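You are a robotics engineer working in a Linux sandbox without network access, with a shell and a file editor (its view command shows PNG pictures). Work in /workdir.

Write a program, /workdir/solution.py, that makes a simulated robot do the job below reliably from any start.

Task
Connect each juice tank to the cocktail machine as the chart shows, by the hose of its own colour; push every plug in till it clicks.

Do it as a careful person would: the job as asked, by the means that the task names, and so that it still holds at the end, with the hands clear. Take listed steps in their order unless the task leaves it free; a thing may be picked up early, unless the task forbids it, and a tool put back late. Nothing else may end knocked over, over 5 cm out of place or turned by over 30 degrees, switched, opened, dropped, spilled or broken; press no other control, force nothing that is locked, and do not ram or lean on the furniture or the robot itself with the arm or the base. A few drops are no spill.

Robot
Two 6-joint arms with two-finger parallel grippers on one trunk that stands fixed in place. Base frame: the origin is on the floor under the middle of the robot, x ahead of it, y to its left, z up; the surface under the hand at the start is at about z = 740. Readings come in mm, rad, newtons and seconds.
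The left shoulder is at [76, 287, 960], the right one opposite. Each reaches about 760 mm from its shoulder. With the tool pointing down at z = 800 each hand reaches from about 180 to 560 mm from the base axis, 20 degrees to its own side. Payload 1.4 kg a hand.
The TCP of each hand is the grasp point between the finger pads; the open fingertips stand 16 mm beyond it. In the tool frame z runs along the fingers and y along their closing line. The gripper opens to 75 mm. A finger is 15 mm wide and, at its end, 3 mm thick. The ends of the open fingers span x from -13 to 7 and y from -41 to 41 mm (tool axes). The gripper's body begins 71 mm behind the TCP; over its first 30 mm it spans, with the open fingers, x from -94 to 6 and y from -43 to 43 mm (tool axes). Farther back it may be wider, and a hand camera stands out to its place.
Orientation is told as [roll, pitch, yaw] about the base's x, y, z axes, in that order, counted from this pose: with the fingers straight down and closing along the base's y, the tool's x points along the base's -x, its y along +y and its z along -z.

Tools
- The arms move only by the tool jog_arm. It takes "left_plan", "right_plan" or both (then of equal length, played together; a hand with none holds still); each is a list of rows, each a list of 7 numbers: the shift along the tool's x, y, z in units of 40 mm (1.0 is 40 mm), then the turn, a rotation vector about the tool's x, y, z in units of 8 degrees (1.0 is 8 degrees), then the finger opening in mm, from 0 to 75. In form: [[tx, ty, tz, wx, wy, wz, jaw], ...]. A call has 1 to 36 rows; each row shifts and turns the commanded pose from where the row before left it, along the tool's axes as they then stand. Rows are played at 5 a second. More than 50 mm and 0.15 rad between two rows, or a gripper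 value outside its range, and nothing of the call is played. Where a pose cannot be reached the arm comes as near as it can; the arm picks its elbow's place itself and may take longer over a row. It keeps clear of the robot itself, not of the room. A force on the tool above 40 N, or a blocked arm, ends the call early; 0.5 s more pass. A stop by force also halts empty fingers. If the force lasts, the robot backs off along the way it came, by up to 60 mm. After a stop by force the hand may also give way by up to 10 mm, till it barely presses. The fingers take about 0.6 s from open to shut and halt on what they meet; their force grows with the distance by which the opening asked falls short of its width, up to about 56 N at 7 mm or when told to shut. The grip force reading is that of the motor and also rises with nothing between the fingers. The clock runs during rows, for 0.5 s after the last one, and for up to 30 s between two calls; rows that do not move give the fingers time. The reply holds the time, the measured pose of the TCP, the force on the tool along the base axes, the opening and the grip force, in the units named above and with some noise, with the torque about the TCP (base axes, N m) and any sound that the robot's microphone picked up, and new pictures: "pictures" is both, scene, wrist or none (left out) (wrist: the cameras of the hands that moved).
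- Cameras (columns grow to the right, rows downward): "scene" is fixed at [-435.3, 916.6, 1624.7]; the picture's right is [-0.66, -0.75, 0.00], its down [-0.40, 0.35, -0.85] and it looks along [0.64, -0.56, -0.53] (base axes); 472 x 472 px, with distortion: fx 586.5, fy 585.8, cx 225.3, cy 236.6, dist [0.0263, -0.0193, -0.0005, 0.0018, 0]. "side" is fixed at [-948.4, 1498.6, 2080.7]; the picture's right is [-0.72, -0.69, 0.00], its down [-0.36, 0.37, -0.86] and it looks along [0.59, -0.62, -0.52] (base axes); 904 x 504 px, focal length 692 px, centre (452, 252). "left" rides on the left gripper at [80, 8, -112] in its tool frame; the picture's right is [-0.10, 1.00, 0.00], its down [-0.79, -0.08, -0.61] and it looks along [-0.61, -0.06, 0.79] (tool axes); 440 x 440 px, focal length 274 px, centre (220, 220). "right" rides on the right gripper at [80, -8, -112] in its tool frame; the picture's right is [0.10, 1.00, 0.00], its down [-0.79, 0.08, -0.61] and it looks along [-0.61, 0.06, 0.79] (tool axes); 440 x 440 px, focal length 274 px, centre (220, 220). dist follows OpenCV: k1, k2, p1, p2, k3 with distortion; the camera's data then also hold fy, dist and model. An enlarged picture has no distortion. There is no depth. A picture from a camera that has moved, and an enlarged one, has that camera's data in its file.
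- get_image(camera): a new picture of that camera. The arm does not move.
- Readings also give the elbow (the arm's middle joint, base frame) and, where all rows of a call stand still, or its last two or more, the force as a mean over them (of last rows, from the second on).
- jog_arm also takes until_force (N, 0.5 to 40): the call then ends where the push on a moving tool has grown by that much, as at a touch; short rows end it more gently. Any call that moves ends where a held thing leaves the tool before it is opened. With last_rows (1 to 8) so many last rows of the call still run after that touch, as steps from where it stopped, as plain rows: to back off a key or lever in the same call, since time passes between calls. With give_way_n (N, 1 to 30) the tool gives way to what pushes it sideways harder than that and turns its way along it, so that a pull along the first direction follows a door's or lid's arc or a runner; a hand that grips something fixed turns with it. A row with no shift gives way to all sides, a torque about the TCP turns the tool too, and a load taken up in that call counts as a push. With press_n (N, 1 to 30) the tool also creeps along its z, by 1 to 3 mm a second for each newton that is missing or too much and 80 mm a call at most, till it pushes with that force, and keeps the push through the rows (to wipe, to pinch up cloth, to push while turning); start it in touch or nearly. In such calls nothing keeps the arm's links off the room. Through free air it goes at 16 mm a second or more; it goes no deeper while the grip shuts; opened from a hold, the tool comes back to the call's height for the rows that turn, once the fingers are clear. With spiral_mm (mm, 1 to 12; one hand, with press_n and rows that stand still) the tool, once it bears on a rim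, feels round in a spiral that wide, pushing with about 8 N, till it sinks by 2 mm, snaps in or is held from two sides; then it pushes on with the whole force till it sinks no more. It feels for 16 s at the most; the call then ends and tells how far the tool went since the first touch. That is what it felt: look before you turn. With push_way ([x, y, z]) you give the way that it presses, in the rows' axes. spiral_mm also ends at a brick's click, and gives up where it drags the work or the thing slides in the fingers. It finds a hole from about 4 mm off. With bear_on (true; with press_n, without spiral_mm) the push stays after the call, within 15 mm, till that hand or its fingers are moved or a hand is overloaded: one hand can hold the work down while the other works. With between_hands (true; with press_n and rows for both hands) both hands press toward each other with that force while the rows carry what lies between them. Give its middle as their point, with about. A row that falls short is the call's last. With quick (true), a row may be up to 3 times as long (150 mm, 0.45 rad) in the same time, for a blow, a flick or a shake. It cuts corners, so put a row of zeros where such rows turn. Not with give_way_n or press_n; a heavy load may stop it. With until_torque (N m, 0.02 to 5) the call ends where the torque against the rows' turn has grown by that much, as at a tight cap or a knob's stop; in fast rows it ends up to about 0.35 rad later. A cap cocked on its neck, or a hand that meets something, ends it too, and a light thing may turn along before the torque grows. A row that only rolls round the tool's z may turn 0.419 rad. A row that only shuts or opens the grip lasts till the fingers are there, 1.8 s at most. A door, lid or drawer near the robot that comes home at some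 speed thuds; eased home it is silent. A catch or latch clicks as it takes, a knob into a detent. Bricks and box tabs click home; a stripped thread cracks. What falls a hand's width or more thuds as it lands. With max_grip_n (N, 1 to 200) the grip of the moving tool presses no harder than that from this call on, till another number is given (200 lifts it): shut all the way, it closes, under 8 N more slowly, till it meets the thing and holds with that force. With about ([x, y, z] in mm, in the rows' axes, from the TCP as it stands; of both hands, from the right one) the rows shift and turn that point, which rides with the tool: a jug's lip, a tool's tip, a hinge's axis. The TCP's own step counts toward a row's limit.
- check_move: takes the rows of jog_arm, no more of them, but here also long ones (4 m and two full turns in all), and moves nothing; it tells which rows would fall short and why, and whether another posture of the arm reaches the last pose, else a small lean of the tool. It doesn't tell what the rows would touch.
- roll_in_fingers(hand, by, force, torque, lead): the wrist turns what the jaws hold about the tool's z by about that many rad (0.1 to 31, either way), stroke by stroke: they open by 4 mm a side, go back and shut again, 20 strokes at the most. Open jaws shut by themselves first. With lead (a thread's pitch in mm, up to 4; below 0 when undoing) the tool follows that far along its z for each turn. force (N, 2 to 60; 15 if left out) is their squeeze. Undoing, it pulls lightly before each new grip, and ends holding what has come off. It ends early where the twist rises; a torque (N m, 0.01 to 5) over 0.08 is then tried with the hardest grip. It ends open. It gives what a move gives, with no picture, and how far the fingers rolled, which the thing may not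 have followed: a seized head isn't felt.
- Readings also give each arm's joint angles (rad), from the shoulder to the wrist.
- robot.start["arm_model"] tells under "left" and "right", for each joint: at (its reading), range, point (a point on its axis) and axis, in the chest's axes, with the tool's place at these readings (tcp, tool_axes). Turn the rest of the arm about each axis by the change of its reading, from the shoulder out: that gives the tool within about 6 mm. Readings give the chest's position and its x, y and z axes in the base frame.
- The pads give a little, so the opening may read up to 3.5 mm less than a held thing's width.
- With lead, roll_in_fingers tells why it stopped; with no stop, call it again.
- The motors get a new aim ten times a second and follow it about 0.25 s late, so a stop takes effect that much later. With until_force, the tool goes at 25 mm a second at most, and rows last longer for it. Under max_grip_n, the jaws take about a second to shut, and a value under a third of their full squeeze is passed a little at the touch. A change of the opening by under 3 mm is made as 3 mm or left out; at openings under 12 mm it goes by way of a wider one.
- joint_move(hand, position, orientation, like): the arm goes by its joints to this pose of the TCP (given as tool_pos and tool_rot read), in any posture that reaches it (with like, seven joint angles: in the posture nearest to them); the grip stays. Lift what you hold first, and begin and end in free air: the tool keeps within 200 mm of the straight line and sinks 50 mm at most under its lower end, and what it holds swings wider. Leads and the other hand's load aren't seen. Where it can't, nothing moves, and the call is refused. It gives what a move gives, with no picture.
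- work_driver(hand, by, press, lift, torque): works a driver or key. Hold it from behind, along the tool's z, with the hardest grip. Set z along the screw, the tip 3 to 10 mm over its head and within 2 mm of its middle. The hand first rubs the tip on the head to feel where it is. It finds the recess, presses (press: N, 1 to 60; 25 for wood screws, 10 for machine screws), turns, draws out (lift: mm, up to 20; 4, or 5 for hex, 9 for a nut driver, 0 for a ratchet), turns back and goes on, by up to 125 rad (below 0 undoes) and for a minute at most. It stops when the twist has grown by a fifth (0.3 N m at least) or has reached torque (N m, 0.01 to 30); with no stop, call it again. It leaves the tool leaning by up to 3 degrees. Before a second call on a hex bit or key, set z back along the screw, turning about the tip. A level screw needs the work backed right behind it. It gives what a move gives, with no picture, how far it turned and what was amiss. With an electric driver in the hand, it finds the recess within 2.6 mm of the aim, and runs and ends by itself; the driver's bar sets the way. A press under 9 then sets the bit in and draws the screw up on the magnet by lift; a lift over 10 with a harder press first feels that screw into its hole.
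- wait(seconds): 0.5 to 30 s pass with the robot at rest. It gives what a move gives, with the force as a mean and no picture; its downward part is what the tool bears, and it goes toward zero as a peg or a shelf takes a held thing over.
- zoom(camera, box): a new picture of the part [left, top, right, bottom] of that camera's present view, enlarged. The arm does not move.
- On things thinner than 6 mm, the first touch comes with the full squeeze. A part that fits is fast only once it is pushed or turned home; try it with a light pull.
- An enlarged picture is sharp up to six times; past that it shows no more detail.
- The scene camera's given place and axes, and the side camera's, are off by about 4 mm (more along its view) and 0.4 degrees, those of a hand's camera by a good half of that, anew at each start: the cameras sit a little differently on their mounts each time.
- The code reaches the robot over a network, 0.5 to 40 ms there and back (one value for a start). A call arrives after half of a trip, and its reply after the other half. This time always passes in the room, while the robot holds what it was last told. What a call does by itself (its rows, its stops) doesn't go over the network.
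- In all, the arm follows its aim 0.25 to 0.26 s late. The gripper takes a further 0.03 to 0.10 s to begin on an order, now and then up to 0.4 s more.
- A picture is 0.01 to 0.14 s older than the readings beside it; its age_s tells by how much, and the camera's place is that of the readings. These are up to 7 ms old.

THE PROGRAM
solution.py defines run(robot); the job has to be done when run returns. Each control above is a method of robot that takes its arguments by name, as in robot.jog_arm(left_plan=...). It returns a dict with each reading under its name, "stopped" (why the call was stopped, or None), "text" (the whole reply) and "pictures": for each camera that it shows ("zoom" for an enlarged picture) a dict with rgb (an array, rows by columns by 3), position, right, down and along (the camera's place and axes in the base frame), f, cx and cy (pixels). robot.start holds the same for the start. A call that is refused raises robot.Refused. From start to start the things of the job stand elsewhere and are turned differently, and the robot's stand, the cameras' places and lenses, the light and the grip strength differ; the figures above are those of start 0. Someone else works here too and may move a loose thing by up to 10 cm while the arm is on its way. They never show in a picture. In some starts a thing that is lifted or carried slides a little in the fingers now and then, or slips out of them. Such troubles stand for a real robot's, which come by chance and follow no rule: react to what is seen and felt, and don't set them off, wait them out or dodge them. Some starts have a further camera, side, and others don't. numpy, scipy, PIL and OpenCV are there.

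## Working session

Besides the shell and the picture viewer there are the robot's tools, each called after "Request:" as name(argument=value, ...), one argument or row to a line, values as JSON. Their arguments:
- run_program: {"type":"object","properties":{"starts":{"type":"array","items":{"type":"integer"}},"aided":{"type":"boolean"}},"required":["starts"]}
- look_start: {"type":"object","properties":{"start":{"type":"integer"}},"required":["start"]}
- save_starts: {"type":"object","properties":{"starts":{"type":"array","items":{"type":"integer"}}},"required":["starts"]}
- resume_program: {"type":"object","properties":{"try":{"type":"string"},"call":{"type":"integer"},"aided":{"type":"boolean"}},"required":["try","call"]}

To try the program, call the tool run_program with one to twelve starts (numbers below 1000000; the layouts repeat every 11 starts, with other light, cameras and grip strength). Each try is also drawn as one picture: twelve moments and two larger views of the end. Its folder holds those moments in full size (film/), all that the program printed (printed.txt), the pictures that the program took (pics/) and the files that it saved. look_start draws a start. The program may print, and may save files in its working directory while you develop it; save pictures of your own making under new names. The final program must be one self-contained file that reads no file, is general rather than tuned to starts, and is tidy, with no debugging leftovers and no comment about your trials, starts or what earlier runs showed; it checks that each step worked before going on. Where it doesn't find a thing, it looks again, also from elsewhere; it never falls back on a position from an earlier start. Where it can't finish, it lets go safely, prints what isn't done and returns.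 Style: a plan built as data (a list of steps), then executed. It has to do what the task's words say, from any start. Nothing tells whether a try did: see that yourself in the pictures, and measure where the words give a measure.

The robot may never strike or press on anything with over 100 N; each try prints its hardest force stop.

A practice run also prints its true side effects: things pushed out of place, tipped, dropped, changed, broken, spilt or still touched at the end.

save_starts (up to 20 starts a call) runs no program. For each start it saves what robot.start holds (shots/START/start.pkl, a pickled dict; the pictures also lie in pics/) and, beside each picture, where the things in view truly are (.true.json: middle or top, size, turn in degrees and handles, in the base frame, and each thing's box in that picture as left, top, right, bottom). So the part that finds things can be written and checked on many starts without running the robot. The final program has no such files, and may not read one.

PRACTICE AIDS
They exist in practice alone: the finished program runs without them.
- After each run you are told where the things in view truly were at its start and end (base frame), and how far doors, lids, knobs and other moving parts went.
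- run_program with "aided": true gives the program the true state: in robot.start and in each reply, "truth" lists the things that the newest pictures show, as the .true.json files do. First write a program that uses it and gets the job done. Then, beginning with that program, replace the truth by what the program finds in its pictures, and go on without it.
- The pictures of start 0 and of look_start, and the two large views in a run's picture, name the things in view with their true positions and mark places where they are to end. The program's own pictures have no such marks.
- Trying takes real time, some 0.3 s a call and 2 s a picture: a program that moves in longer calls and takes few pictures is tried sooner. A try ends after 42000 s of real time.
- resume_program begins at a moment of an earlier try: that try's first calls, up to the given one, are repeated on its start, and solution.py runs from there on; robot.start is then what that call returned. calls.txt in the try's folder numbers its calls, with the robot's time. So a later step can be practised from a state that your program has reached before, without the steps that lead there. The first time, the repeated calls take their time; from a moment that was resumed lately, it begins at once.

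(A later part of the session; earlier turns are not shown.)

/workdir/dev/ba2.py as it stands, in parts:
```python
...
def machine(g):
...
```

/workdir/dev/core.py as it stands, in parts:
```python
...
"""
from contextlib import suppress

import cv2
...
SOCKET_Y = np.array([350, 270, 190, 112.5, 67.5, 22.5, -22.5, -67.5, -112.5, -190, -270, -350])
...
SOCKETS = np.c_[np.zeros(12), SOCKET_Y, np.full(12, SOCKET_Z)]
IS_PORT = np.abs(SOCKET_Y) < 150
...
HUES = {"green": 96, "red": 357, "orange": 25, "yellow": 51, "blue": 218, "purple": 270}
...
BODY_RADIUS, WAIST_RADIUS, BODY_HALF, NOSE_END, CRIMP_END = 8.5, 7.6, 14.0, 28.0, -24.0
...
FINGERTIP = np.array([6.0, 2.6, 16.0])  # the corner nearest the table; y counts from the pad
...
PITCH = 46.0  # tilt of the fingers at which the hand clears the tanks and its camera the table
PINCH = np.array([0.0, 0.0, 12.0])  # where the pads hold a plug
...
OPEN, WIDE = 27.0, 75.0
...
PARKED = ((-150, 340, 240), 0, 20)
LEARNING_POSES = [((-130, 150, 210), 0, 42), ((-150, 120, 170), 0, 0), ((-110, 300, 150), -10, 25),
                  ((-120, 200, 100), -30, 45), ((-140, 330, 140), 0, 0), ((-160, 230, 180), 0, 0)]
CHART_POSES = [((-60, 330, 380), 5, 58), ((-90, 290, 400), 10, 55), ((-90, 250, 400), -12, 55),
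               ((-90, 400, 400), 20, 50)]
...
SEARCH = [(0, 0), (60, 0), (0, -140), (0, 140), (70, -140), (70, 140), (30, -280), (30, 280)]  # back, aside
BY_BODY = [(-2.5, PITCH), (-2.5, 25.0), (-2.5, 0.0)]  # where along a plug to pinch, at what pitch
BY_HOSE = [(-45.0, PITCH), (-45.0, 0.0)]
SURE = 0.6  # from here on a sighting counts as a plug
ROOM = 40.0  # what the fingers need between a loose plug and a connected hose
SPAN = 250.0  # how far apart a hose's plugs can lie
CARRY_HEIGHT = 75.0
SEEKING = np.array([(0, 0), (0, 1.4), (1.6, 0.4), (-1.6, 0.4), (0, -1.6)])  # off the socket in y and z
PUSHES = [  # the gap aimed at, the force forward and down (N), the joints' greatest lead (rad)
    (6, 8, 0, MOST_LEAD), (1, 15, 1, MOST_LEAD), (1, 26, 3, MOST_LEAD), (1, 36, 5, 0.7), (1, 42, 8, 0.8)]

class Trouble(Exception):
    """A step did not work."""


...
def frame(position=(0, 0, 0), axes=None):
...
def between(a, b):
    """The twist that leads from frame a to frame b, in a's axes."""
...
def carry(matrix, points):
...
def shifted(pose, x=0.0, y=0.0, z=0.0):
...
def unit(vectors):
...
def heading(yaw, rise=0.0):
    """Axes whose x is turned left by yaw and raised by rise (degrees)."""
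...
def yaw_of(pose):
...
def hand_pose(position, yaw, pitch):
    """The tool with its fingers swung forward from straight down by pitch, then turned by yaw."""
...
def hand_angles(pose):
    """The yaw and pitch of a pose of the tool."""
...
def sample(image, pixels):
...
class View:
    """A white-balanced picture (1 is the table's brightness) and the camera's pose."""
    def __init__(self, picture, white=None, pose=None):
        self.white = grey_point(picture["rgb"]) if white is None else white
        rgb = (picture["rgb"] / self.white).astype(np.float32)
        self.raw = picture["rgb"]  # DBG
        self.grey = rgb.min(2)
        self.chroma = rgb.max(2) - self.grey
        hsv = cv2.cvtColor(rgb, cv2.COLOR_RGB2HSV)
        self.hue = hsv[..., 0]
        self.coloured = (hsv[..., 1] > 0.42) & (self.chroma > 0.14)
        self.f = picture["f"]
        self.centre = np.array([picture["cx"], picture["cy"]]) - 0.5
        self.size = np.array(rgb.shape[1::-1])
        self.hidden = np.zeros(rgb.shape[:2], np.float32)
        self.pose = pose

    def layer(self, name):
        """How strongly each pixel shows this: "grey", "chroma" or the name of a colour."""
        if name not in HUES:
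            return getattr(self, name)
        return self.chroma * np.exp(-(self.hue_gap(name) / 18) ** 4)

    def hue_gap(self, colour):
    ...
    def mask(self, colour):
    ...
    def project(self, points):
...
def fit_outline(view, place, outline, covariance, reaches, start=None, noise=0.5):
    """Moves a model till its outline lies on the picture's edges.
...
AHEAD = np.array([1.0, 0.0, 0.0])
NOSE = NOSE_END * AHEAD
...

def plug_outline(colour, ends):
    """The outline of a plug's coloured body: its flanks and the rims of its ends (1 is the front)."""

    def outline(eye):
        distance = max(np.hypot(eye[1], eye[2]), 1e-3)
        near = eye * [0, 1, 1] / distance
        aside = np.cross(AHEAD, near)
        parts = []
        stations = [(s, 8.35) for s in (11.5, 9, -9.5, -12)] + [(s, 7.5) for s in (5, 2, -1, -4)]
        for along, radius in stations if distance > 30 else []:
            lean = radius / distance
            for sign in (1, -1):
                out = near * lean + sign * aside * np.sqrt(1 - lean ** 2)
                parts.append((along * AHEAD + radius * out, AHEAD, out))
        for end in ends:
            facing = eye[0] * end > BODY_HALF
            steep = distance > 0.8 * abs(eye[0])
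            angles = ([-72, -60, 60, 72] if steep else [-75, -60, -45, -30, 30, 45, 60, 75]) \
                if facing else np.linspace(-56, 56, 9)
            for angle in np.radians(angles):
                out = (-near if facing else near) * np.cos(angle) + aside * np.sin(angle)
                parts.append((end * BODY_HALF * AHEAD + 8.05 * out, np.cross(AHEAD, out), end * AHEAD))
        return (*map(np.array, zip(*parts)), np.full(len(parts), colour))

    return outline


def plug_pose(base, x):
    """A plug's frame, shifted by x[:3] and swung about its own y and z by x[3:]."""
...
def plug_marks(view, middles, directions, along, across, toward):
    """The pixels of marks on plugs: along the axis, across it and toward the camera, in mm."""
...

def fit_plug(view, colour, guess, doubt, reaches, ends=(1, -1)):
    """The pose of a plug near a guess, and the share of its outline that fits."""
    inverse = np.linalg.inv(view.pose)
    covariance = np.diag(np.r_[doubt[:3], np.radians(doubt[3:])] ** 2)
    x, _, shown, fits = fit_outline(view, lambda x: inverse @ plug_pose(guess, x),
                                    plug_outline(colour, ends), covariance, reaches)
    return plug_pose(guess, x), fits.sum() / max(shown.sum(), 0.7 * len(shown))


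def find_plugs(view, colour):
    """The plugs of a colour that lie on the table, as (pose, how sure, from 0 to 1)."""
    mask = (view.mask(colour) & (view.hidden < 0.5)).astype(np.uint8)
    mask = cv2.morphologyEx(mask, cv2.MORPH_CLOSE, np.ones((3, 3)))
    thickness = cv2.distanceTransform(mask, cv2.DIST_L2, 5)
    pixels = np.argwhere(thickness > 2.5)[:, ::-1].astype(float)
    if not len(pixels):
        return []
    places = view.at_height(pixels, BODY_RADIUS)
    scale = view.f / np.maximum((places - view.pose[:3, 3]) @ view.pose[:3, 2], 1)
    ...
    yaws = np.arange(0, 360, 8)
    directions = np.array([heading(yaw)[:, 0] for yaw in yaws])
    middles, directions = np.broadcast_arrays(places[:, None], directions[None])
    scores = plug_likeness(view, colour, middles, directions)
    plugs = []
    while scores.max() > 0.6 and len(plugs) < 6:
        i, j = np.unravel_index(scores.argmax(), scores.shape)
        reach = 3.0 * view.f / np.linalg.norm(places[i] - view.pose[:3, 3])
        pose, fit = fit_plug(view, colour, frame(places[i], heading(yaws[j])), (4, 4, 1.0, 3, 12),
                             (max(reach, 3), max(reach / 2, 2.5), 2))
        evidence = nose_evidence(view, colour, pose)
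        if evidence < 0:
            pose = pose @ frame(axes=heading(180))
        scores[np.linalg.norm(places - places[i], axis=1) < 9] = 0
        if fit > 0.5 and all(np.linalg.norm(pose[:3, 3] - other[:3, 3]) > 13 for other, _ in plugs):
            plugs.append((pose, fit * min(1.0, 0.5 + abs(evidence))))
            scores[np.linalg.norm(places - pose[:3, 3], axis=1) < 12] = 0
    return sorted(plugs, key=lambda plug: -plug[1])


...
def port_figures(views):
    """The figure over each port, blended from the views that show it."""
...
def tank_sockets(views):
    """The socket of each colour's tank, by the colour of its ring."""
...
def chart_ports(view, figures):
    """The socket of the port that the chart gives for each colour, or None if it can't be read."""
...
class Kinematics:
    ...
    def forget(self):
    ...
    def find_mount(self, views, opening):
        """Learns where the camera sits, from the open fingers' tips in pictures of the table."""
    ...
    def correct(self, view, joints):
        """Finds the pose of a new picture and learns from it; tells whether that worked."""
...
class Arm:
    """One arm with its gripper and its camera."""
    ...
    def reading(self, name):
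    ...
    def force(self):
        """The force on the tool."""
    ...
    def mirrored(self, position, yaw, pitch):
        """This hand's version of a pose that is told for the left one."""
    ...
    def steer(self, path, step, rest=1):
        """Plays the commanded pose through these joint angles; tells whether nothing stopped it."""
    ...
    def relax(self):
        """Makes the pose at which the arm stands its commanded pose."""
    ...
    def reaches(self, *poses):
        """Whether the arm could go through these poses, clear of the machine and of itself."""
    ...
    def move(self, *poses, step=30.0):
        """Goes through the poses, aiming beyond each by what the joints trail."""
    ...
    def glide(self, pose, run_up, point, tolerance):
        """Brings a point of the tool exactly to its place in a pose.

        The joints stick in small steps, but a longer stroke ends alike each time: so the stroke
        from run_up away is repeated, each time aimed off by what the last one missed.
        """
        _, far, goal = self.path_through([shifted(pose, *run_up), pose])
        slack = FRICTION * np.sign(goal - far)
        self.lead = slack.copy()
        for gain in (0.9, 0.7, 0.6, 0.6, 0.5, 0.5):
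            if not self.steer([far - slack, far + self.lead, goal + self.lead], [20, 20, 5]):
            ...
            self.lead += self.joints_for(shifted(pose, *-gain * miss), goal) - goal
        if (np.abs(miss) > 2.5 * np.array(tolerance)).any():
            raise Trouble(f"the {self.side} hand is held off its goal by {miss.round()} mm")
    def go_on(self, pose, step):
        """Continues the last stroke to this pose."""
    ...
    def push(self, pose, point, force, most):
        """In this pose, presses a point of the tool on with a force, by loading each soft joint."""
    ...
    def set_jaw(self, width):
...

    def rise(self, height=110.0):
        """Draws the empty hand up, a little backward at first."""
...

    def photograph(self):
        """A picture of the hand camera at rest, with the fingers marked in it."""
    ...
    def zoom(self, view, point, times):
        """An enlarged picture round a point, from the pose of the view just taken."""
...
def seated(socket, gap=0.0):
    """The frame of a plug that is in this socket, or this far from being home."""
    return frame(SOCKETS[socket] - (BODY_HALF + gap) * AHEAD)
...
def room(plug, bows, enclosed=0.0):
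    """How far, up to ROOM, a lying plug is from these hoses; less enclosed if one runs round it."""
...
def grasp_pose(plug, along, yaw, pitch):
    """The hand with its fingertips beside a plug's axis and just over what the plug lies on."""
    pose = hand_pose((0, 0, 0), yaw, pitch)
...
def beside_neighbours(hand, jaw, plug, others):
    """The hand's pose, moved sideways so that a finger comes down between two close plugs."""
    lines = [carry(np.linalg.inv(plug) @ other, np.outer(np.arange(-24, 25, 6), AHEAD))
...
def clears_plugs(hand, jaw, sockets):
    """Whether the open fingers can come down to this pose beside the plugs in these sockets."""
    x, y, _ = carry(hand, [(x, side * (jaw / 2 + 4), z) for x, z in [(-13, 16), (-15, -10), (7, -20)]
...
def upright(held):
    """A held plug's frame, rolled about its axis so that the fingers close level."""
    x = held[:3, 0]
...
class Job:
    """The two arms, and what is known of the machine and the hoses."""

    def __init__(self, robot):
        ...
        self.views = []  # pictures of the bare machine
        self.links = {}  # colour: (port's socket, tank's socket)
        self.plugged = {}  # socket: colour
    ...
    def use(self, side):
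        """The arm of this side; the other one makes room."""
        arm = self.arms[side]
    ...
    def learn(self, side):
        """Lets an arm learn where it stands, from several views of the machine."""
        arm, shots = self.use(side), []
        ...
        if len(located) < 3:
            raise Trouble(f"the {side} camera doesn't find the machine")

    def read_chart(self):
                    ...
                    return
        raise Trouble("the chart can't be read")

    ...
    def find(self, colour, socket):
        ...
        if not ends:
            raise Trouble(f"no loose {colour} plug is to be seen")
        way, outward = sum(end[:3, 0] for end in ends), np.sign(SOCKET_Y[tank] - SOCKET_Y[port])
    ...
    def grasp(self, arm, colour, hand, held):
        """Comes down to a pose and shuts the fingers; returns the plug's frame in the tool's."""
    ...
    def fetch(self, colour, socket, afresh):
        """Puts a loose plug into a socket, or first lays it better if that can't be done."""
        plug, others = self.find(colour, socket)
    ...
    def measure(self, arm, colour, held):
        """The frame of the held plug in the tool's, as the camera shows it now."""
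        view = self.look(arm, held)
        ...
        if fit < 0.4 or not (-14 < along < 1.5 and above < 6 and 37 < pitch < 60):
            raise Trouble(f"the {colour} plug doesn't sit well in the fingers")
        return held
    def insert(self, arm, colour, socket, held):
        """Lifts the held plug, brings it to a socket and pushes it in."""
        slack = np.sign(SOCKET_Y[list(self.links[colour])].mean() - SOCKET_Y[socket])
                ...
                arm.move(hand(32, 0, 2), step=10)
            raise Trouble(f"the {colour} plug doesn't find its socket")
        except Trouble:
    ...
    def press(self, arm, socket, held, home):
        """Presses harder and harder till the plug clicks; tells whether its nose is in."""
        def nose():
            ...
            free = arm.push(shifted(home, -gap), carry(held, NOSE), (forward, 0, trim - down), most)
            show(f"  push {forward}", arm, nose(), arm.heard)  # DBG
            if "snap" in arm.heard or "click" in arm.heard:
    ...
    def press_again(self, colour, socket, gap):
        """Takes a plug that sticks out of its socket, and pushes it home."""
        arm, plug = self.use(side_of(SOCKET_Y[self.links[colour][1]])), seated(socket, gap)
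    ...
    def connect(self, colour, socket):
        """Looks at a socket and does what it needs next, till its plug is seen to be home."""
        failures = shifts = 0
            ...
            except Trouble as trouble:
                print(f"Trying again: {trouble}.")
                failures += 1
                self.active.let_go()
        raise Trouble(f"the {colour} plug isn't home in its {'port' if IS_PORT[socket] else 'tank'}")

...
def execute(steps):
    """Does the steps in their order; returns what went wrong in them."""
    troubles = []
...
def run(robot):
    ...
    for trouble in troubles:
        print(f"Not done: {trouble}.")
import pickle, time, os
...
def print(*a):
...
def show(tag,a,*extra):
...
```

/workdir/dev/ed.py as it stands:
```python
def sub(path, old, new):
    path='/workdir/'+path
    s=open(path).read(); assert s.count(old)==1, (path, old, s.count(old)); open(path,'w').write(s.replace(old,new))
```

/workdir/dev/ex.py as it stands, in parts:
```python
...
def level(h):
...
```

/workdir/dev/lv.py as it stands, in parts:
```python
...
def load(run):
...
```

View /workdir/tmp/a.png

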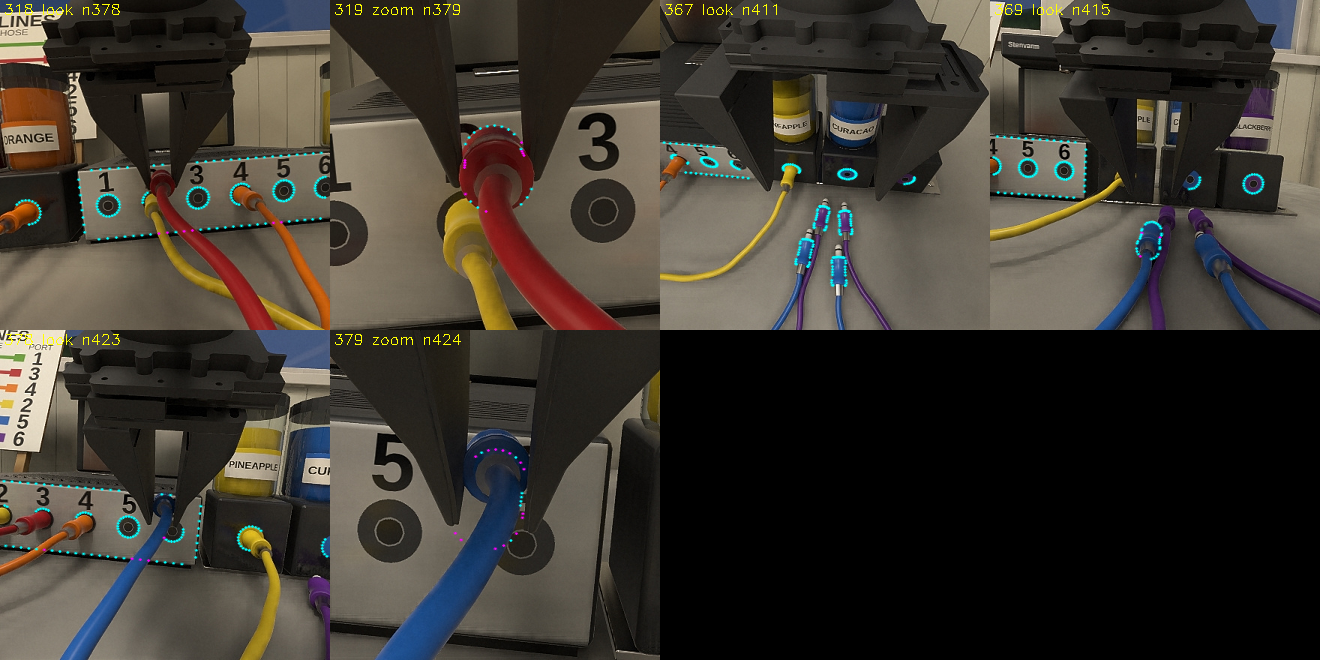

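```bash
cd /workdir; cp -r src tmp/src_v3; cat > src/08_job.py <<'EOF'
# ---------------------------------------------------------------- where plugs and hands go

def seated(socket, gap=0.0):
    """The frame of a plug that is in this socket, or this far from being home."""
    return frame(SOCKETS[socket] - (BODY_HALF + gap) * AHEAD)


def grasp_pose(plug, along, yaw, pitch):
    """The hand with its fingertips beside a plug's axis and just over what the plug lies on."""
    pose = hand_pose((0, 0, 0), yaw, pitch)
    x, y, _ = carry(plug, along * AHEAD) - carry(pose, PINCH)
    height = max(plug[2, 3] - 8.0, 1.0) if along > -BODY_HALF else 0.5
    return shifted(pose, x, y, height - carry(pose, FINGERTIP)[2])


def grips(plug, styles):
    """Ways to take a plug, the best first."""
    own = yaw_of(plug)
    for along, pitch in styles:
        for back in [0] + [np.copysign(180, own)] * (pitch == 0):
            for swing in dict.fromkeys(-np.clip(own - back, -most, most) for most in (0, 15, 30)):
                yield Grip(along, pitch, back, swing, OPEN + 0.6 * abs(swing))


def take_hold(plug, grip):
    """The hand's pose for a grip, and the plug's frame in the tool's once the fingers are shut."""
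    yaw, rise = yaw_of(plug) - grip.back, np.degrees(np.arcsin(plug[2, 0]))
    pitch = grip.pitch + (np.clip(rise, -25, 8) if grip.pitch == PITCH and abs(rise) > 4 else 0)
    held = np.linalg.inv(grasp_pose(plug, grip.along, yaw, pitch)) @ plug
    return grasp_pose(plug, grip.along, yaw + grip.swing, pitch), held


def axis_points(plugs, tail=CRIMP_END):
    along = np.outer(np.arange(tail, NOSE_END, 6), AHEAD)
    return np.vstack([np.zeros((0, 3))] + [carry(plug, along) for plug in plugs])


def beside_neighbours(hand, jaw, plug, others):
    """The hand's pose, moved sideways so that a finger comes down between two close plugs."""
    points = carry(np.linalg.inv(plug), axis_points(others))
    aside = points[(np.abs(points[:, 0] + 6) < 14) & (np.abs(points[:, 1]) > 10), 1]
    span = jaw + FINGERTIP[1]
    left, right = (min(np.r_[span, sign * aside[sign * aside > 0]]) / 2 for sign in (1, -1))
    return shifted(hand, *plug[:3, 1] * np.clip(left - right, -5.5, 5.5))


def free_spot(plug, y, others):
    """A place for a plug at about this y, apart from the other plugs."""
    taken, wish = axis_points(others, -60), np.array([np.clip(plug[0, 3], -95, -55), y])

    def cost(spot):
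        distances = np.linalg.norm(axis_points([spot])[:, None] - taken, axis=2)
        return 0.2 * np.linalg.norm(spot[:2, 3] - wish) - distances.min(initial=30)

    return min((frame((x, y + np.copysign(more, y - plug[1, 3]), BODY_RADIUS))
                for x in range(-55, -110, -10) for more in range(0, 60, 6)), key=cost)


def clears_plugs(hand, jaw, sockets):
    """Whether the open fingers can come down to this pose beside the plugs in these sockets."""
    x, y, _ = carry(hand, [(x, side * (jaw / 2 + 4), z) for x, z in [(-13, 16), (-15, -10), (7, -20)]
                           for side in (-1, -0.5, 0, 0.5, 1)]).T
    return not any(((x > -42) & (np.abs(y - SOCKET_Y[socket]) < 11)).any() for socket in sockets)


def covered(plug, colours):
    """Whether a hose of these colours hangs where it would get between the fingers."""
    window = [(along - z, across, z) for z in (12, 22, 32) for along in (-5, 5, 15)
              for across in range(-12, 13, 2)]
    pixels = plug.view.project(carry(plug.pose, window))
    shares = [sample(plug.view.mask(colour).astype(np.float32), pixels).mean()
              for colour in set(colours) - {plug.colour}]
    print("  cover", round(sum(shares), 2))  # DBG
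    return sum(shares) > 0.08


def upright(held):
    """A held plug's frame, rolled about its axis so that the fingers close level."""
    x = held[:3, 0]
    y = unit([0, 1, 0] - x * x[1]) * np.sign(held[1, 1])
    return frame(held[:3, 3], np.c_[x, y, np.cross(x, y)])


def sides_for(y):
    """The two arms' sides, the nearer one first."""
    return ["left", "right"] if y > 0 else ["right", "left"]


# ---------------------------------------------------------------- the job

class Job:
    """The two arms, and what is known of the machine and the hoses."""

    def __init__(self, robot):
        self.arms = {side: Arm(robot, side) for side in ("left", "right")}
        self.active = None
        self.views = []  # pictures of the bare machine
        self.links = {}  # colour: (port's socket, tank's socket)
        self.plugged = {}  # socket: colour
        self.clicked = set()
        self.last_seen = {}  # colour: y

    # -------- moving and looking

    def use(self, side):
        """The arm of this side; the other one makes room."""
        arm = self.arms[side]
        if arm is not self.active:
            self.park("left" if side == "right" else "right")
            self.active = arm
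            arm.relax()
        return arm

    def look(self, arm, held=None):
        plugs = [seated(socket) for socket in self.plugged]
        return arm.look(plugs if held is None else plugs + [arm.pose @ held])

    def scan(self, y, back=0.0):
        """Looks down at the table; returns the view and the loose plugs in it."""
        arm = self.use(self.active.side if abs(y) < 30 else sides_for(y)[0])
        arm.rise()
        arm.jaw = WIDE
        arm.move(arm.mirrored((-90 - back, np.clip(arm.sign * y, 20, 500), 160), 0, 0))
        view = self.look(arm)
        seen = [plug for colour in HUES for plug in find_plugs(view, colour)]
        for colour in HUES:
            places = [plug.pose[1, 3] for plug in seen if plug.colour == colour and plug.sure > SURE]
            if places:
                self.last_seen[colour] = np.mean(places)
        print("  scan", round(y), view.located, [(p.colour[0], *p.pose[:2, 3].round().astype(int).tolist(), round(yaw_of(p.pose)), round(float(p.sure), 1)) for p in seen])  # DBG
        return view, seen

    def gap(self, colour, socket):
        """Looks how far the plug in a socket is from being home; None if there is none."""
        view, home = self.scan(SOCKET_Y[socket])[0], seated(socket)[:3, 3]
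        close = self.active.zoom(view, home, 3)
        marks = plug_marks(close, home, AHEAD, np.arange(-13, 0, 2), (-4, 0, 4), 0)
        share = sample(close.mask(colour).astype(np.float32), marks).mean()
        if share < (0.15 if socket in self.clicked else 0.5):
            self.plugged.pop(socket, None)
            self.clicked.discard(socket)
            return None
        self.plugged[socket] = colour
        plug, fit = fit_plug(close, colour, [seated(socket, gap) for gap in (2, 8)],
                             (4, 0.8, 0.5, 1.5, 1.5), (24, 12, 6, 3), ("flanks", "rear"))
        print("  gap", socket, round(share, 2), plug[:3, 3] - home, round(fit, 2), socket in self.clicked)  # DBG
        return home[0] - plug[0, 3]

    def find(self, colour):
        """The loose ends of a hose, the port's first, and the frames of all plugs around."""
        port, tank = SOCKET_Y[list(self.links[colour])]
        wanted = 2 - list(self.plugged.values()).count(colour)
        near, seen = self.last_seen.get(colour, 1.7 * tank - np.copysign(250, tank)), []
        for back, aside in SEARCH:
            found, seen = seen + self.scan(near + aside, back)[1], []
            for plug in sorted(found, key=lambda plug: -plug.sure):
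                if all(np.linalg.norm(plug.pose[:3, 3] - other.pose[:3, 3]) > 13 for other in seen):
                    seen.append(plug)
            ends = [plug for plug in seen if plug.colour == colour and plug.sure > SURE][:wanted]
            if len(ends) == wanted:
                break
        ends = ends or [plug for plug in seen if plug.colour == colour][:1]
        if not ends:
            raise Trouble(f"no loose {colour} plug is to be seen")
        way = sum(end.pose[:3, 0] for end in ends)
        ends.sort(key=lambda end: (tank - port) * np.cross(way, carry(end.pose, -100 * AHEAD))[2])
        return ends, [plug.pose for plug in seen]

    # -------- handling a plug

    def can_take(self, arm, hand, grip, *onward):
        return clears_plugs(hand, grip.jaw, self.plugged) and \
            arm.reaches(shifted(hand, z=100), shifted(hand, x=-8, z=45), hand, *onward)

    def pick(self, arm, plug, around, grip):
        """Looks closely at a plug, which may hang in the air, and takes it; returns how it is held."""
        hand = take_hold(plug.pose, grip)[0]
        arm.jaw = WIDE
        arm.move(shifted(hand, z=100), shifted(hand, z=55))
        sight = plug.view.pose[:3, 3] - plug.pose[:3, 3]
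        guesses = [shifted(plug.pose, *sight * lift / sight[2]) @ frame(axes=heading(0, rise))
                   for lift in range(0, 50, 6) for rise in (0, -20, 20)]
        view = self.look(arm)
        pose, fit = fit_plug(view, plug.colour, guesses, (3, 3, 2, 6, 6), (8, 4, 2.5, 2))
        print("  hover", pose[:3, 3], round(yaw_of(pose)), round(np.degrees(pose[2, 0])), round(fit, 2), view.located, *np.round(grip))  # DBG
        if fit < 0.4:
            raise Trouble(f"the {plug.colour} plug isn't where it was seen")
        hand, held = take_hold(pose, grip)
        if grip.along > -BODY_HALF:
            hand = beside_neighbours(hand, grip.jaw, pose, [p for p in around if p is not plug.pose])
        return arm.grasp(hand, held, grip)

    def shift(self, plug, around, y, styles=BY_BODY + BY_HOSE):
        """Lays a plug at about this y, as nearly facing the machine as can be."""
        spot = free_spot(plug.pose, y, [pose for pose in around if pose is not plug.pose])
        yaw = yaw_of(plug.pose)
        print("  shift", plug.colour, plug.pose[:2, 3].round(), round(yaw), "to", spot[:2, 3].round())  # DBG
        goals = [spot @ frame(axes=heading(yaw - np.clip(yaw, -most, most))) for most in (180, 90, 45)]
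        for side in sides_for(plug.pose[1, 3] + y):
            arm = self.use(side)
            for goal, grip in product(goals, grips(plug.pose, styles)):
                hand, held = take_hold(plug.pose, grip)
                down = goal @ np.linalg.inv(upright(held))
                if self.can_take(arm, hand, grip, shifted(down, z=20), down):
                    held = self.pick(arm, plug, around, grip)
                    arm.lift(held, 30)
                    arm.lay(held, goal)
                    return
        raise Trouble(f"the {plug.colour} plug lies out of reach")

    def sweep(self, plug):
        """Pushes a plug out from under a hose, with the shut fingers, to where there is room."""
        x, y, _ = carry(plug.pose, -BODY_HALF * AHEAD)
        if x > -55:
            x, y, _ = carry(plug.pose, min(-BODY_HALF - 55 - x, -25) * AHEAD)
        taken = SOCKET_Y[list(self.plugged)]
        tethers = [SOCKET_Y[socket] for socket, own in self.plugged.items() if own == plug.colour]
        tank = SOCKET_Y[self.links[plug.colour][1]]

        def cost(way):
            goal = plug.pose[1, 3] + way
            strain = sum(max(abs(goal - tether) - TRAIL - 30, 0) for tether in tethers)
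            return strain + 0.2 * abs(way) + 0.1 * abs(goal - tank) - np.abs(taken - goal).min(initial=ROOM)

        way = min([sign * way for sign in (1, -1) for way in range(15, 70, 5)], key=cost)
        print("  sweep", plug.colour, plug.pose[:2, 3].round(), way)  # DBG
        start = grasp_pose(frame((x, y - np.copysign(20, way), BODY_RADIUS)), 0, 0, PITCH)
        arm = self.use(sides_for(y)[0])
        arm.jaw = 0.0
        arm.move(shifted(start, z=100), shifted(start, z=50))
        arm.move(start, shifted(start, y=way + np.copysign(10, way)), step=8)
        show("  swept", arm)  # DBG
        arm.rise()

    def fetch(self, colour, socket, attempt):
        """Puts a loose plug into a socket, or first lays it better if that can't be done."""
        ends, around = self.find(colour)
        plug = ends[0 if IS_PORT[socket] else -1]
        y, home = plug.pose[1, 3], seated(socket, 20)
        if attempt % 3 < 2 and covered(plug, self.plugged.values()):
            return self.sweep(plug)
        if attempt % 4 == 3:
            return self.shift(plug, around, y, BY_HOSE + BY_BODY)
        for side in sides_for(y + home[1, 3]):
            arm = self.use(side)
            for grip in grips(plug.pose, BY_BODY[:1]):
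                hand, held = take_hold(plug.pose, grip)
                if self.can_take(arm, hand, grip, shifted(hand, z=60), home @ np.linalg.inv(upright(held))):
                    return self.insert(arm, colour, socket, self.pick(arm, plug, around, grip))
        return self.shift(plug, around, y)

    def measure(self, arm, colour, held):
        """The frame of the held plug in the tool's, as the camera shows it now."""
        view = self.look(arm, held)
        expected = arm.pose @ held
        close = arm.zoom(view, expected[:3, 3], 3)
        guesses = [expected @ frame((0, 0, z), heading(0, rise))
                   for z in (0, 4, -4) for rise in (0, -14, 14)]
        plug, fit = fit_plug(close, colour, guesses, (3, 2, 3, 6, 2), (24, 12, 6, 3), ("front", "rear"))
        held = upright(np.linalg.inv(arm.pose) @ plug)
        along, _, above = carry(np.linalg.inv(held), PINCH)
        pitch = hand_angles(np.linalg.inv(held))[1]
        print("  held", between(expected, plug)[[0, 1, 2, 4, 5]] * [1, 1, 1, 57, 57], round(fit, 2), view.located, np.array([along, above, pitch]))  # DBG
        if fit < 0.5 or not (-14 < along < 4 and above < 7.5 and 35 < pitch < 62):
            raise Trouble(f"the {colour} plug doesn't sit well in the fingers")
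        return held

    def insert(self, arm, colour, socket, held):
        """Lifts the held plug, brings it to a socket and pushes it in."""
        slack = np.sign(SOCKET_Y[list(self.links[colour])].mean() - SOCKET_Y[socket])
        outward = np.sign(SOCKET_Y[socket] - 300 * arm.sign)

        def hand(gap, y=0.0, z=0.0):
            return shifted(seated(socket, gap), 0, y, z) @ np.linalg.inv(upright(held))

        arm.lift(held, CARRY_HEIGHT)
        self.last_seen[colour] = SOCKET_Y[socket] + slack * 120
        try:
            for offset in SEEKING:
                y, z = offset + np.median(arm.offsets, axis=0)
                arm.move(hand(36, 38 * slack, 28), step=20)
                held = self.measure(arm, colour, held)
                arm.move(hand(34, 7 * outward, 24), hand(34, 7 * outward), step=15)
                self.look(arm, held)
                arm.glide(hand(19, y, z), (-15, 7 * outward, 0), carry(held, NOSE), (2.5, 0.8, 0.9))
                arm.go_on(hand(12, y, z), 3)
                if self.press(arm, socket, held, hand(0, y, z)):
                    self.plugged[socket] = colour
                    arm.let_go()
                    return
                arm.move(hand(32, 0, 2), step=10)
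            raise Trouble(f"the {colour} plug doesn't find its socket")
        except Trouble:
            if arm.reading("opening") > 8:
                arm.lay(held, frame((-65, (arm.pose @ held)[1, 3], BODY_RADIUS)))
            raise

    def press(self, arm, socket, held, home):
        """Presses harder and harder till the plug clicks; tells whether its nose is in."""
        def nose():
            return carry(arm.pose @ held, NOSE) - SOCKETS[socket]

        show("  touch", arm, nose())  # DBG
        trim = 0.0
        for gap, forward, down, most in PUSHES:
            free = arm.push(shifted(home, -gap), carry(held, NOSE), (forward, 0, trim - down), most)
            show(f"  push {forward}", arm, nose(), arm.heard)  # DBG
            if "snap" in arm.heard or "click" in arm.heard:
                self.clicked.add(socket)
            if socket in self.clicked or nose()[0] < 3.5 or arm.reading("opening") < 8:
                break
            trim += 0.8 * (arm.force[2] - down) * free
        arm.steer([arm.joints], 40)
        arm.relax()
        show("  eased", arm, nose())  # DBG
        if socket in self.clicked:
            arm.offsets.append(nose()[1:].clip(-2.5, 2.5))
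        return socket in self.clicked or nose()[0] > 5.5

    def press_again(self, colour, socket, gap):
        """Takes a plug that sticks out of its socket, and pushes it home."""
        arm, plug = self.use(sides_for(SOCKET_Y[socket])[0]), seated(socket, gap)
        print("  press again", colour, gap)  # DBG
        self.clicked.discard(socket)
        grip = next(grips(plug, BY_BODY))
        hand, held = take_hold(plug, grip)
        arm.jaw = grip.jaw
        arm.move(shifted(hand, z=80), shifted(hand, z=45))
        self.look(arm)
        held = arm.grasp(hand, held, grip)
        self.press(arm, socket, held, shifted(arm.pose, gap))
        arm.let_go()

    # -------- the steps

    def learn(self, side):
        """Lets an arm learn where it stands, from several views of the machine."""
        arm, shots = self.use(side), []
        arm.rise()
        arm.jaw = WIDE
        for back in (0, 20, -15):
            for pose in LEARNING_POSES:
                arm.move(shifted(arm.mirrored(*pose), x=-back))
                shots.append((arm.photograph(), arm.joints))
            if arm.kinematics.find_mount([view for view, _ in shots], arm.reading("opening")):
                break
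        arm.kinematics.forget()
        located = [view for view, joints in shots if arm.kinematics.correct(view, joints)]
        self.views += located
        if len(located) < 3:
            raise Trouble(f"the {side} camera doesn't find the machine")

    def read_chart(self):
        tanks, figures = tank_sockets(self.views), port_figures(self.views)
        for side in self.arms:
            arm = self.use(side)
            for pose in CHART_POSES:
                arm.move(arm.mirrored(*pose))
                ports = chart_ports(arm.photograph(), figures)
                if ports:
                    self.links = {colour: (ports[colour], tanks[colour]) for colour in HUES}
                    return
        raise Trouble("the chart can't be read")

    def clear(self, colour, inner, outer=np.inf):
        """Sees to it that a hose's loose plugs lie this far out from the middle, on their tank's side."""
        sign = np.sign(SOCKET_Y[self.links[colour][1]])
        for _ in range(6):
            with self.retrying():
                ends, around = self.find(colour)
                first, last = (sign * end.pose[1, 3] for end in (ends[0], ends[-1]))
                behind = sign * carry(ends[0].pose, -100 * AHEAD)[1] + 20
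                lack = inner - min(first, last, behind if len(ends) == 2 else first)
                if lack <= 0 and first <= outer:
                    return
                goal = min(max(first + lack, inner) + 18, (inner + outer) / 2, FARTHEST - ROOM)
                if len(ends) == 2 and last < goal + 25:
                    self.shift(ends[1], around, sign * (goal + ROOM))
                else:
                    self.shift(ends[0], around, sign * goal)

    def connect(self, colour, socket):
        """Looks at a socket and does what it needs next, till its plug is seen to be home."""
        for attempt in range(10):
            with self.retrying():
                gap = self.gap(colour, socket)
                if gap is None:
                    self.fetch(colour, socket, attempt)
                elif gap < (3.0 if socket in self.clicked else 1.3):
                    return
                else:
                    self.press_again(colour, socket, gap)
        raise Trouble(f"the {colour} plug isn't home in its {'port' if IS_PORT[socket] else 'tank'}")

    def park(self, side):
        arm = self.arms[side]
        arm.relax()
        arm.rise()
        arm.jaw = WIDE
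        arm.move(arm.mirrored(*PARKED))

    @contextmanager
    def retrying(self):
        """Lets go if an attempt fails, ready for the next one."""
        try:
            yield
        except Trouble as trouble:
            print(f"Trying again: {trouble}.")
            self.active.let_go()


# ---------------------------------------------------------------- the plan

def hose_groups(links):
    """The hoses of each side from the inner tank outward, in groups that are connected together.

    Once a hose is in its port, its free end trails to about TRAIL from there. Where that is under
    the tank of the hose before it, that tank has to wait: such hoses form a group.
    """
    groups, tank_before = [], None
    for colour in sorted(links, key=lambda colour: (links[colour][1] > 5, abs(SOCKET_Y[links[colour][1]]))):
        port, tank = SOCKET_Y[list(links[colour])]
        if not groups or (tank_before - port) * np.sign(tank) < TRAIL:
            groups.append([])
        groups[-1].append(colour)
        tank_before = tank
    return groups


def hose_steps(job):
    """In each group the ports, then the tanks in reverse; loose plugs make way where a hose will run."""
    groups, steps, cleared = hose_groups(job.links), [], dict.fromkeys(HUES, 0.0)
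    signs = {colour: np.sign(SOCKET_Y[tank]) for colour, (_, tank) in job.links.items()}

    def make_way(colours, y):
        for lane, colour in reversed(list(enumerate(colours))):
            inner = signs[colour] * y + NEAREST + LANE * lane
            if signs[colour] * y > 0 and inner > cleared[colour]:
                cleared[colour] = inner
                steps.append((job.clear, colour, inner))

    def keep_between(colours, sockets):
        for colour in reversed(colours):
            edges = np.sort(np.r_[signs[colour] * SOCKET_Y[sockets], np.inf])
            reach = signs[colour] * SOCKET_Y[job.links[colour][0]] + TRAIL - NEAREST
            slot = np.searchsorted(edges, reach)
            steps.append((job.clear, colour, edges[slot - 1] + NEAREST, edges[slot] - NEAREST))

    def connect(colour, socket, later_groups):
        for group in [group for group in later_groups if signs[group[0]] * SOCKET_Y[socket] > 0][:1]:
            make_way(group, SOCKET_Y[socket])
        steps.append((job.connect, colour, socket))

    for number, group in enumerate(groups):
        ports = [job.links[colour][0] for colour in group]
        for i, colour in enumerate(group):
            keep_between(group[:i], ports[:i + 1])
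            make_way(group[i + 1:], SOCKET_Y[ports[i]] + signs[colour] * TRAIL)
            connect(colour, ports[i], groups[number + 1:])
        for colour in reversed(group):
            connect(colour, job.links[colour][1], groups[number + 1:])
    return steps


def execute(steps):
    """Does the steps in their order; returns what went wrong in them."""
    troubles = []
    for action, *arguments in steps:
        print("STEP", action.__name__, [a if isinstance(a, str) else round(float(min(a, 999))) for a in arguments], "call", action.__self__.arms["left"].robot._n)  # DBG
        try:
            action(*arguments)
        except Trouble as trouble:
            print("FAILED", trouble)  # DBG
            raise Abort  # DBG
            troubles.append(trouble)
    return troubles


def run(robot):
    job = Job(robot)
    troubles = execute([(job.learn, "right"), (job.learn, "left"), (job.read_chart,)])
    if job.links:
        execute(hose_steps(job))
        sockets = sorted((socket, colour) for colour, link in job.links.items() for socket in link)
        troubles = execute([(job.connect, colour, socket) for socket, colour in reversed(sockets)])
    troubles += execute([(job.park, side) for side in job.arms])
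    for trouble in troubles:
        print(f"Not done: {trouble}.")
EOF
python3 - <<'EOF'
import sys; sys.path.insert(0,'dev')
from ed import sub
p='src/01_head.py'
sub(p,"from contextlib import suppress\n","from collections import namedtuple\nfrom contextlib import contextmanager, suppress\nfrom itertools import product\n")
sub(p,'''ROOM = 40.0  # what the fingers need between a loose plug and a connected hose
SPAN = 250.0  # how far apart a hose's plugs can lie
''','''NEAREST, ROOM = 30.0, 40.0  # the least and the ample distance from a loose plug to the next hose
LANE = 75.0  # the width that a loose hose takes up
TRAIL = 130.0  # how far apart a springy hose lets its plugs lie
FARTHEST = 480.0  # how far from the middle plugs may be laid
''')
sub(p,'''

class Trouble''','''
Plug = namedtuple("Plug", "colour pose sure view")  # a sighting; sure goes from 0 to 1
Grip = namedtuple("Grip", "along pitch back swing jaw")  # back and swing: the hand's yaw off the plug's


class Trouble''')
p='src/05_plugs.py'
sub(p,'''def plug_outline(colour, ends):
    """The outline of a plug's coloured body: its flanks and the rims of its ends (1 is the front)."""''','''def plug_outline(colour, wanted):
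    """The outline of a plug's coloured body: its "flanks" and its "front" and "rear" rims."""''')
sub(p,"stations if distance > 30 else []",'stations if "flanks" in wanted and distance > 30 else []')
sub(p,"for end in ends:",'for end in [end for end, name in [(1, "front"), (-1, "rear")] if name in wanted]:')
s=open(p).read()
a=s.index("def fit_plug"); b=s.index("def find_plugs")
s=s[:a]+'''def fit_plug(view, colour, guesses, doubt, reaches, wanted=("flanks", "front", "rear")):
    """The pose of a plug near the first guess, or else another, and the share of its outline that fits."""
    inverse = np.linalg.inv(view.pose)
    covariance = np.diag(np.r_[doubt[:3], np.radians(doubt[3:])] ** 2)
    results = []
    for guess in guesses:
        x, _, shown, fits = fit_outline(view, lambda x: inverse @ plug_pose(guess, x),
                                        plug_outline(colour, wanted), covariance, reaches)
        share = fits.sum() / max(shown.sum(), 0.7 * len(shown), 7.5 * len(wanted))
        results.append((share - 0.15 * bool(results), plug_pose(guess, x), share))
        if results[0][0] > 0.75:
            break
    return max(results, key=lambda result: result[0])[1:]


'''+s[b:]
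open(p,'w').write(s)
sub(p,'"""The plugs of a colour that lie on the table, as (pose, how sure, from 0 to 1)."""','"""The plugs of a colour, taken to lie on the table."""')
sub(p,'''fit_plug(view, colour, frame(places[i], heading(yaws[j])), (4, 4, 1.0, 3, 12),''','''fit_plug(view, colour, [frame(places[i], heading(yaws[j]))], (4, 4, 1.0, 3, 12),''')
sub(p,'''other[:3, 3]) > 13 for other, _ in plugs):
            plugs.append((pose, fit * min(1.0, 0.5 + abs(evidence))))''','''other.pose[:3, 3]) > 13 for other in plugs):
            plugs.append(Plug(colour, pose, fit * min(1.0, 0.5 + abs(evidence)), view))''')
sub(p,"    return sorted(plugs, key=lambda plug: -plug[1])","    return plugs")
p='src/03_view.py'
sub(p,'''        if name not in HUES:
            return getattr(self, name)
        return self.chroma * np.exp(-(self.hue_gap(name) / 18) ** 4)
''','''        if name not in self.layers:
            self.layers[name] = self.chroma * np.exp(-(self.hue_gap(name) / 18) ** 4)
        return self.layers[name]
''')
sub(p,'''        self.f = picture["f"]
''','''        self.layers = {"grey": self.grey, "chroma": self.chroma}
        self.f = picture["f"]
''')
p='src/07_arm.py'
sub(p,"for gain in (0.9, 0.7, 0.6, 0.6, 0.5, 0.5):","for gain in (0.75, 0.5, 0.4, 0.3, 0.3, 0.3, 0.3, 0.3):")
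sub(p,"        if (np.abs(miss) > 2.5 * np.array(tolerance)).any():","        if np.abs(miss).max() > 5:")
s=open(p).read()
a=s.index("    def rise("); b=s.index("    def photograph")
s=s[:a]+'''    def grasp(self, hand, held, grip):
        """Comes down to a pose and shuts the fingers; returns the plug's frame in the tool's."""
        self.jaw = grip.jaw
        self.glide(shifted(hand, z=22), 9 * hand[:3, 1] + [0, 0, 18], PINCH, (2.0, 1.5, 2.0))
        self.go_on(hand, 6)
        show("  down", self, between(hand, self.pose)[:3], self.pose[2, 3] - hand[2, 3])  # DBG
        high = self.pose[2, 3] - hand[2, 3]
        if high > 1.5 and self.force[2] < 5:
            self.go_on(shifted(hand, z=-min(high, 4)), 6)
            show("  lower", self, between(hand, self.pose)[:3], self.pose[2, 3] - hand[2, 3])  # DBG
        if self.force[2] > 7:
            self.relax()
        held = np.linalg.inv(self.pose) @ hand @ held
        held[1, 3] = 0.0
        shut, least, most = (0, 14, 17.5) if grip.along > -BODY_HALF else (3, 3.5, 12)
        self.set_jaw(shut)
        show("  shut", self)  # DBG
        if not least < self.reading("opening") < most:
            raise Trouble("the fingers didn't close on the plug")
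        return held

    def lift(self, held, height):
        """Draws a held plug off the machine, and up to this height if it is lower."""
        x, _, z = (self.pose @ held)[:3, 3]
        back, up = min(0, -50 - x), max(height - z, 5)
        self.move(shifted(self.pose, back / 2, 0, min(up, 10)), shifted(self.pose, back, 0, up), step=15)
        show("  lifted", self)  # DBG

    def lay(self, held, goal):
        """Carries a held plug level to a place on the table, and lets go of it there."""
        down = goal @ np.linalg.inv(upright(held))
        self.move(shifted(down, z=self.pose[2, 3] - down[2, 3]), shifted(down, z=2), step=12)
        show("  laid", self)  # DBG
        self.let_go()

    def rise(self, height=110.0):
        """Draws the empty hand up: a little backward at first, or else as it can."""
        for back, aside in [(15, 0), (0, 0), (-10, 40)]:
            pose = self.pose
            if pose[2, 3] > height - 15:
                return
            first = shifted(pose, *-back * pose[:2, 2], 28)
            with suppress(Trouble):
                self.move(*[first] * (not aside),
                          shifted(first, 0, self.sign * aside, height - first[2, 3]), step=20)

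    def let_go(self):
        self.set_jaw(max(self.jaw, OPEN))
        self.rise()

'''+s[b:]
open(p,'w').write(s)
EOF
./build.sh; cat > dev/t17.py <<'EOF'
import sys,re,time
sys.path.insert(0,'/workdir/dev')
from lv import load
from core import *
class J:
    links=dict(green=(3,0),red=(5,1),orange=(6,2),yellow=(4,9),blue=(7,10),purple=(8,11)); clear='clear'; connect='connect'
for s in hose_steps(J): print(*s)
def mk(e):
    v=View(e['picture'],e['white'],e['cam']); v.hidden=np.unpackbits(e['hidden']).reshape(v.grey.shape).astype('f4'); return v
for s in (0,2,3,4,10):
    L=load(f'017_{s}'); P=[e for e in L if e['tag']=='look']
    for e in P[-9:]:
        v=mk(e); print(s,e['n'],e['cam'][:3,3].round(),[(p.pose[:3,3].round(),round(yaw_of(p.pose)),round(p.sure,2)) for p in find_plugs(v,'red')] if e['cam'][2,3]>200 else '')
EOF
python3 dev/t17.py | cut -c1-150
```

```text
clear green 212.5
clear red 137.5
clear yellow 52.5
connect orange 6
clear orange 52.5 inf
connect red 5
clear red 142.5 inf
clear orange 52.5 82.5
connect green 3
connect green 0
connect red 1
connect orange 2
connect yellow 4
clear purple 295.0
clear blue 220.0
connect yellow 9
connect blue 7
clear blue 142.5 inf
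connect purple 8
connect purple 11
connect blue 10
0 954 [-171.   25.  275.] [(array([-29., 222.,   9.]), -132, np.float64(0.35))]
0 957 [-166.  295.  265.] [(array([-33., 166.,   9.]), -136, np.float64(0.35))]
0 960 [-241.   23.  273.] [(array([-16., 224.,   9.]), -127, np.float64(0.36))]
0 963 [-237.  294.  267.] []
0 969 [-202. -143.  277.] []
0 975 [-199.  435.  272.] []
0 991 [-169.  276.  271.] [(array([-32., 171.,   9.]), -135, np.float64(0.29))]
0 995 [-169.  229.  271.] [(array([-31., 179.,   9.]), -139, np.float64(0.37))]
0 998 [-228.  231.  266.] [(array([-16., 189.,   8.]), -31, np.float64(0.27))]
2 447 [-170.  279.  274.] [(array([-58., 208.,   9.]), 40, np.float64(0.86))]
2 451 [-170.  215.  274.] [(array([-58., 212.,   9.]), 40, np.float64(0.9))]
2 455 [-213.  100.   80.] 
2 461 [-169.  279.  274.] [(array([-58., 208.,   9.]), 41, np.float64(0.86))]
2 465 [-171.  215.  274.] [(array([-58., 212.,   9.]), 40, np.float64(0.9))]
2 469 [-179.  124.   81.] 
2 475 [-170.  279.  273.] [(array([-58., 208.,   9.]), 42, np.float64(0.86))]
2 479 [-171.  214.  275.] [(array([-58., 213.,   9.]), 41, np.float64(0.9))]
2 483 [-212.   97.   81.] 
3 578 [-176.  275.  278.] [(array([-59., 208.,   9.]), 42, np.float64(0.9))]
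3 582 [-176.  213.  277.] [(array([-59., 213.,   9.]), 41, np.float64(0.93))]
3 586 [-215.   89.   80.] 
3 592 [-177.  276.  278.] [(array([-59., 208.,   9.]), 42, np.float64(0.9))]
3 596 [-176.  214.  277.] [(array([-59., 213.,   9.]), 42, np.float64(1.0))]
3 600 [-182.  117.   80.] 
3 606 [-175.  275.  278.] [(array([-59., 208.,   9.]), 42, np.float64(0.97))]
3 610 [-174.  213.  275.] [(array([-59., 213.,   9.]), 41, np.float64(0.9))]
3 614 [-215.   93.   80.] 
4 461 [-178.  278.  279.] [(array([-51., 216.,   9.]), 45, np.float64(0.83))]
4 465 [-180.  223.  280.] [(array([-50., 222.,   9.]), 44, np.float64(0.9))]
4 469 [-172.  121.   82.] 
4 475 [-178.  277.  279.] [(array([-51., 216.,   9.]), 44, np.float64(0.86))]
4 479 [-178.  225.  280.] [(array([-51., 221.,   9.]), 44, np.float64(0.83))]
4 483 [-202.   89.   80.] 
4 489 [-177.  278.  280.] [(array([-51., 216.,   9.]), 44, np.float64(0.86))]
4 493 [-180.  224.  279.] [(array([-51., 222.,   9.]), 45, np.float64(0.79))]
4 497 [-175.  125.   83.] 
10 471 [-179.  279.  282.] [(array([-21., 191.,   9.]), 27, np.float64(0.68))]
10 475 [-180.  199.  283.] [(array([-20., 205.,   9.]), 27, np.float64(0.62))]
10 479 [-206.  124.   82.] 
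10 485 [-179.  279.  282.] [(array([-20., 191.,   8.]), 27, np.float64(0.65))]
10 489 [-179.  212.  282.] [(array([-20., 203.,   9.]), 27, np.float64(0.62))]
10 493 [-204.  120.   82.] 
10 499 [-180.  277.  282.] [(array([-20., 192.,   9.]), 26, np.float64(0.73))]
10 503 [-179.  198.  283.] [(array([-20., 204.,   9.]), 31, np.float64(0.72))]
10 507 [-205.  123.   84.] 
```

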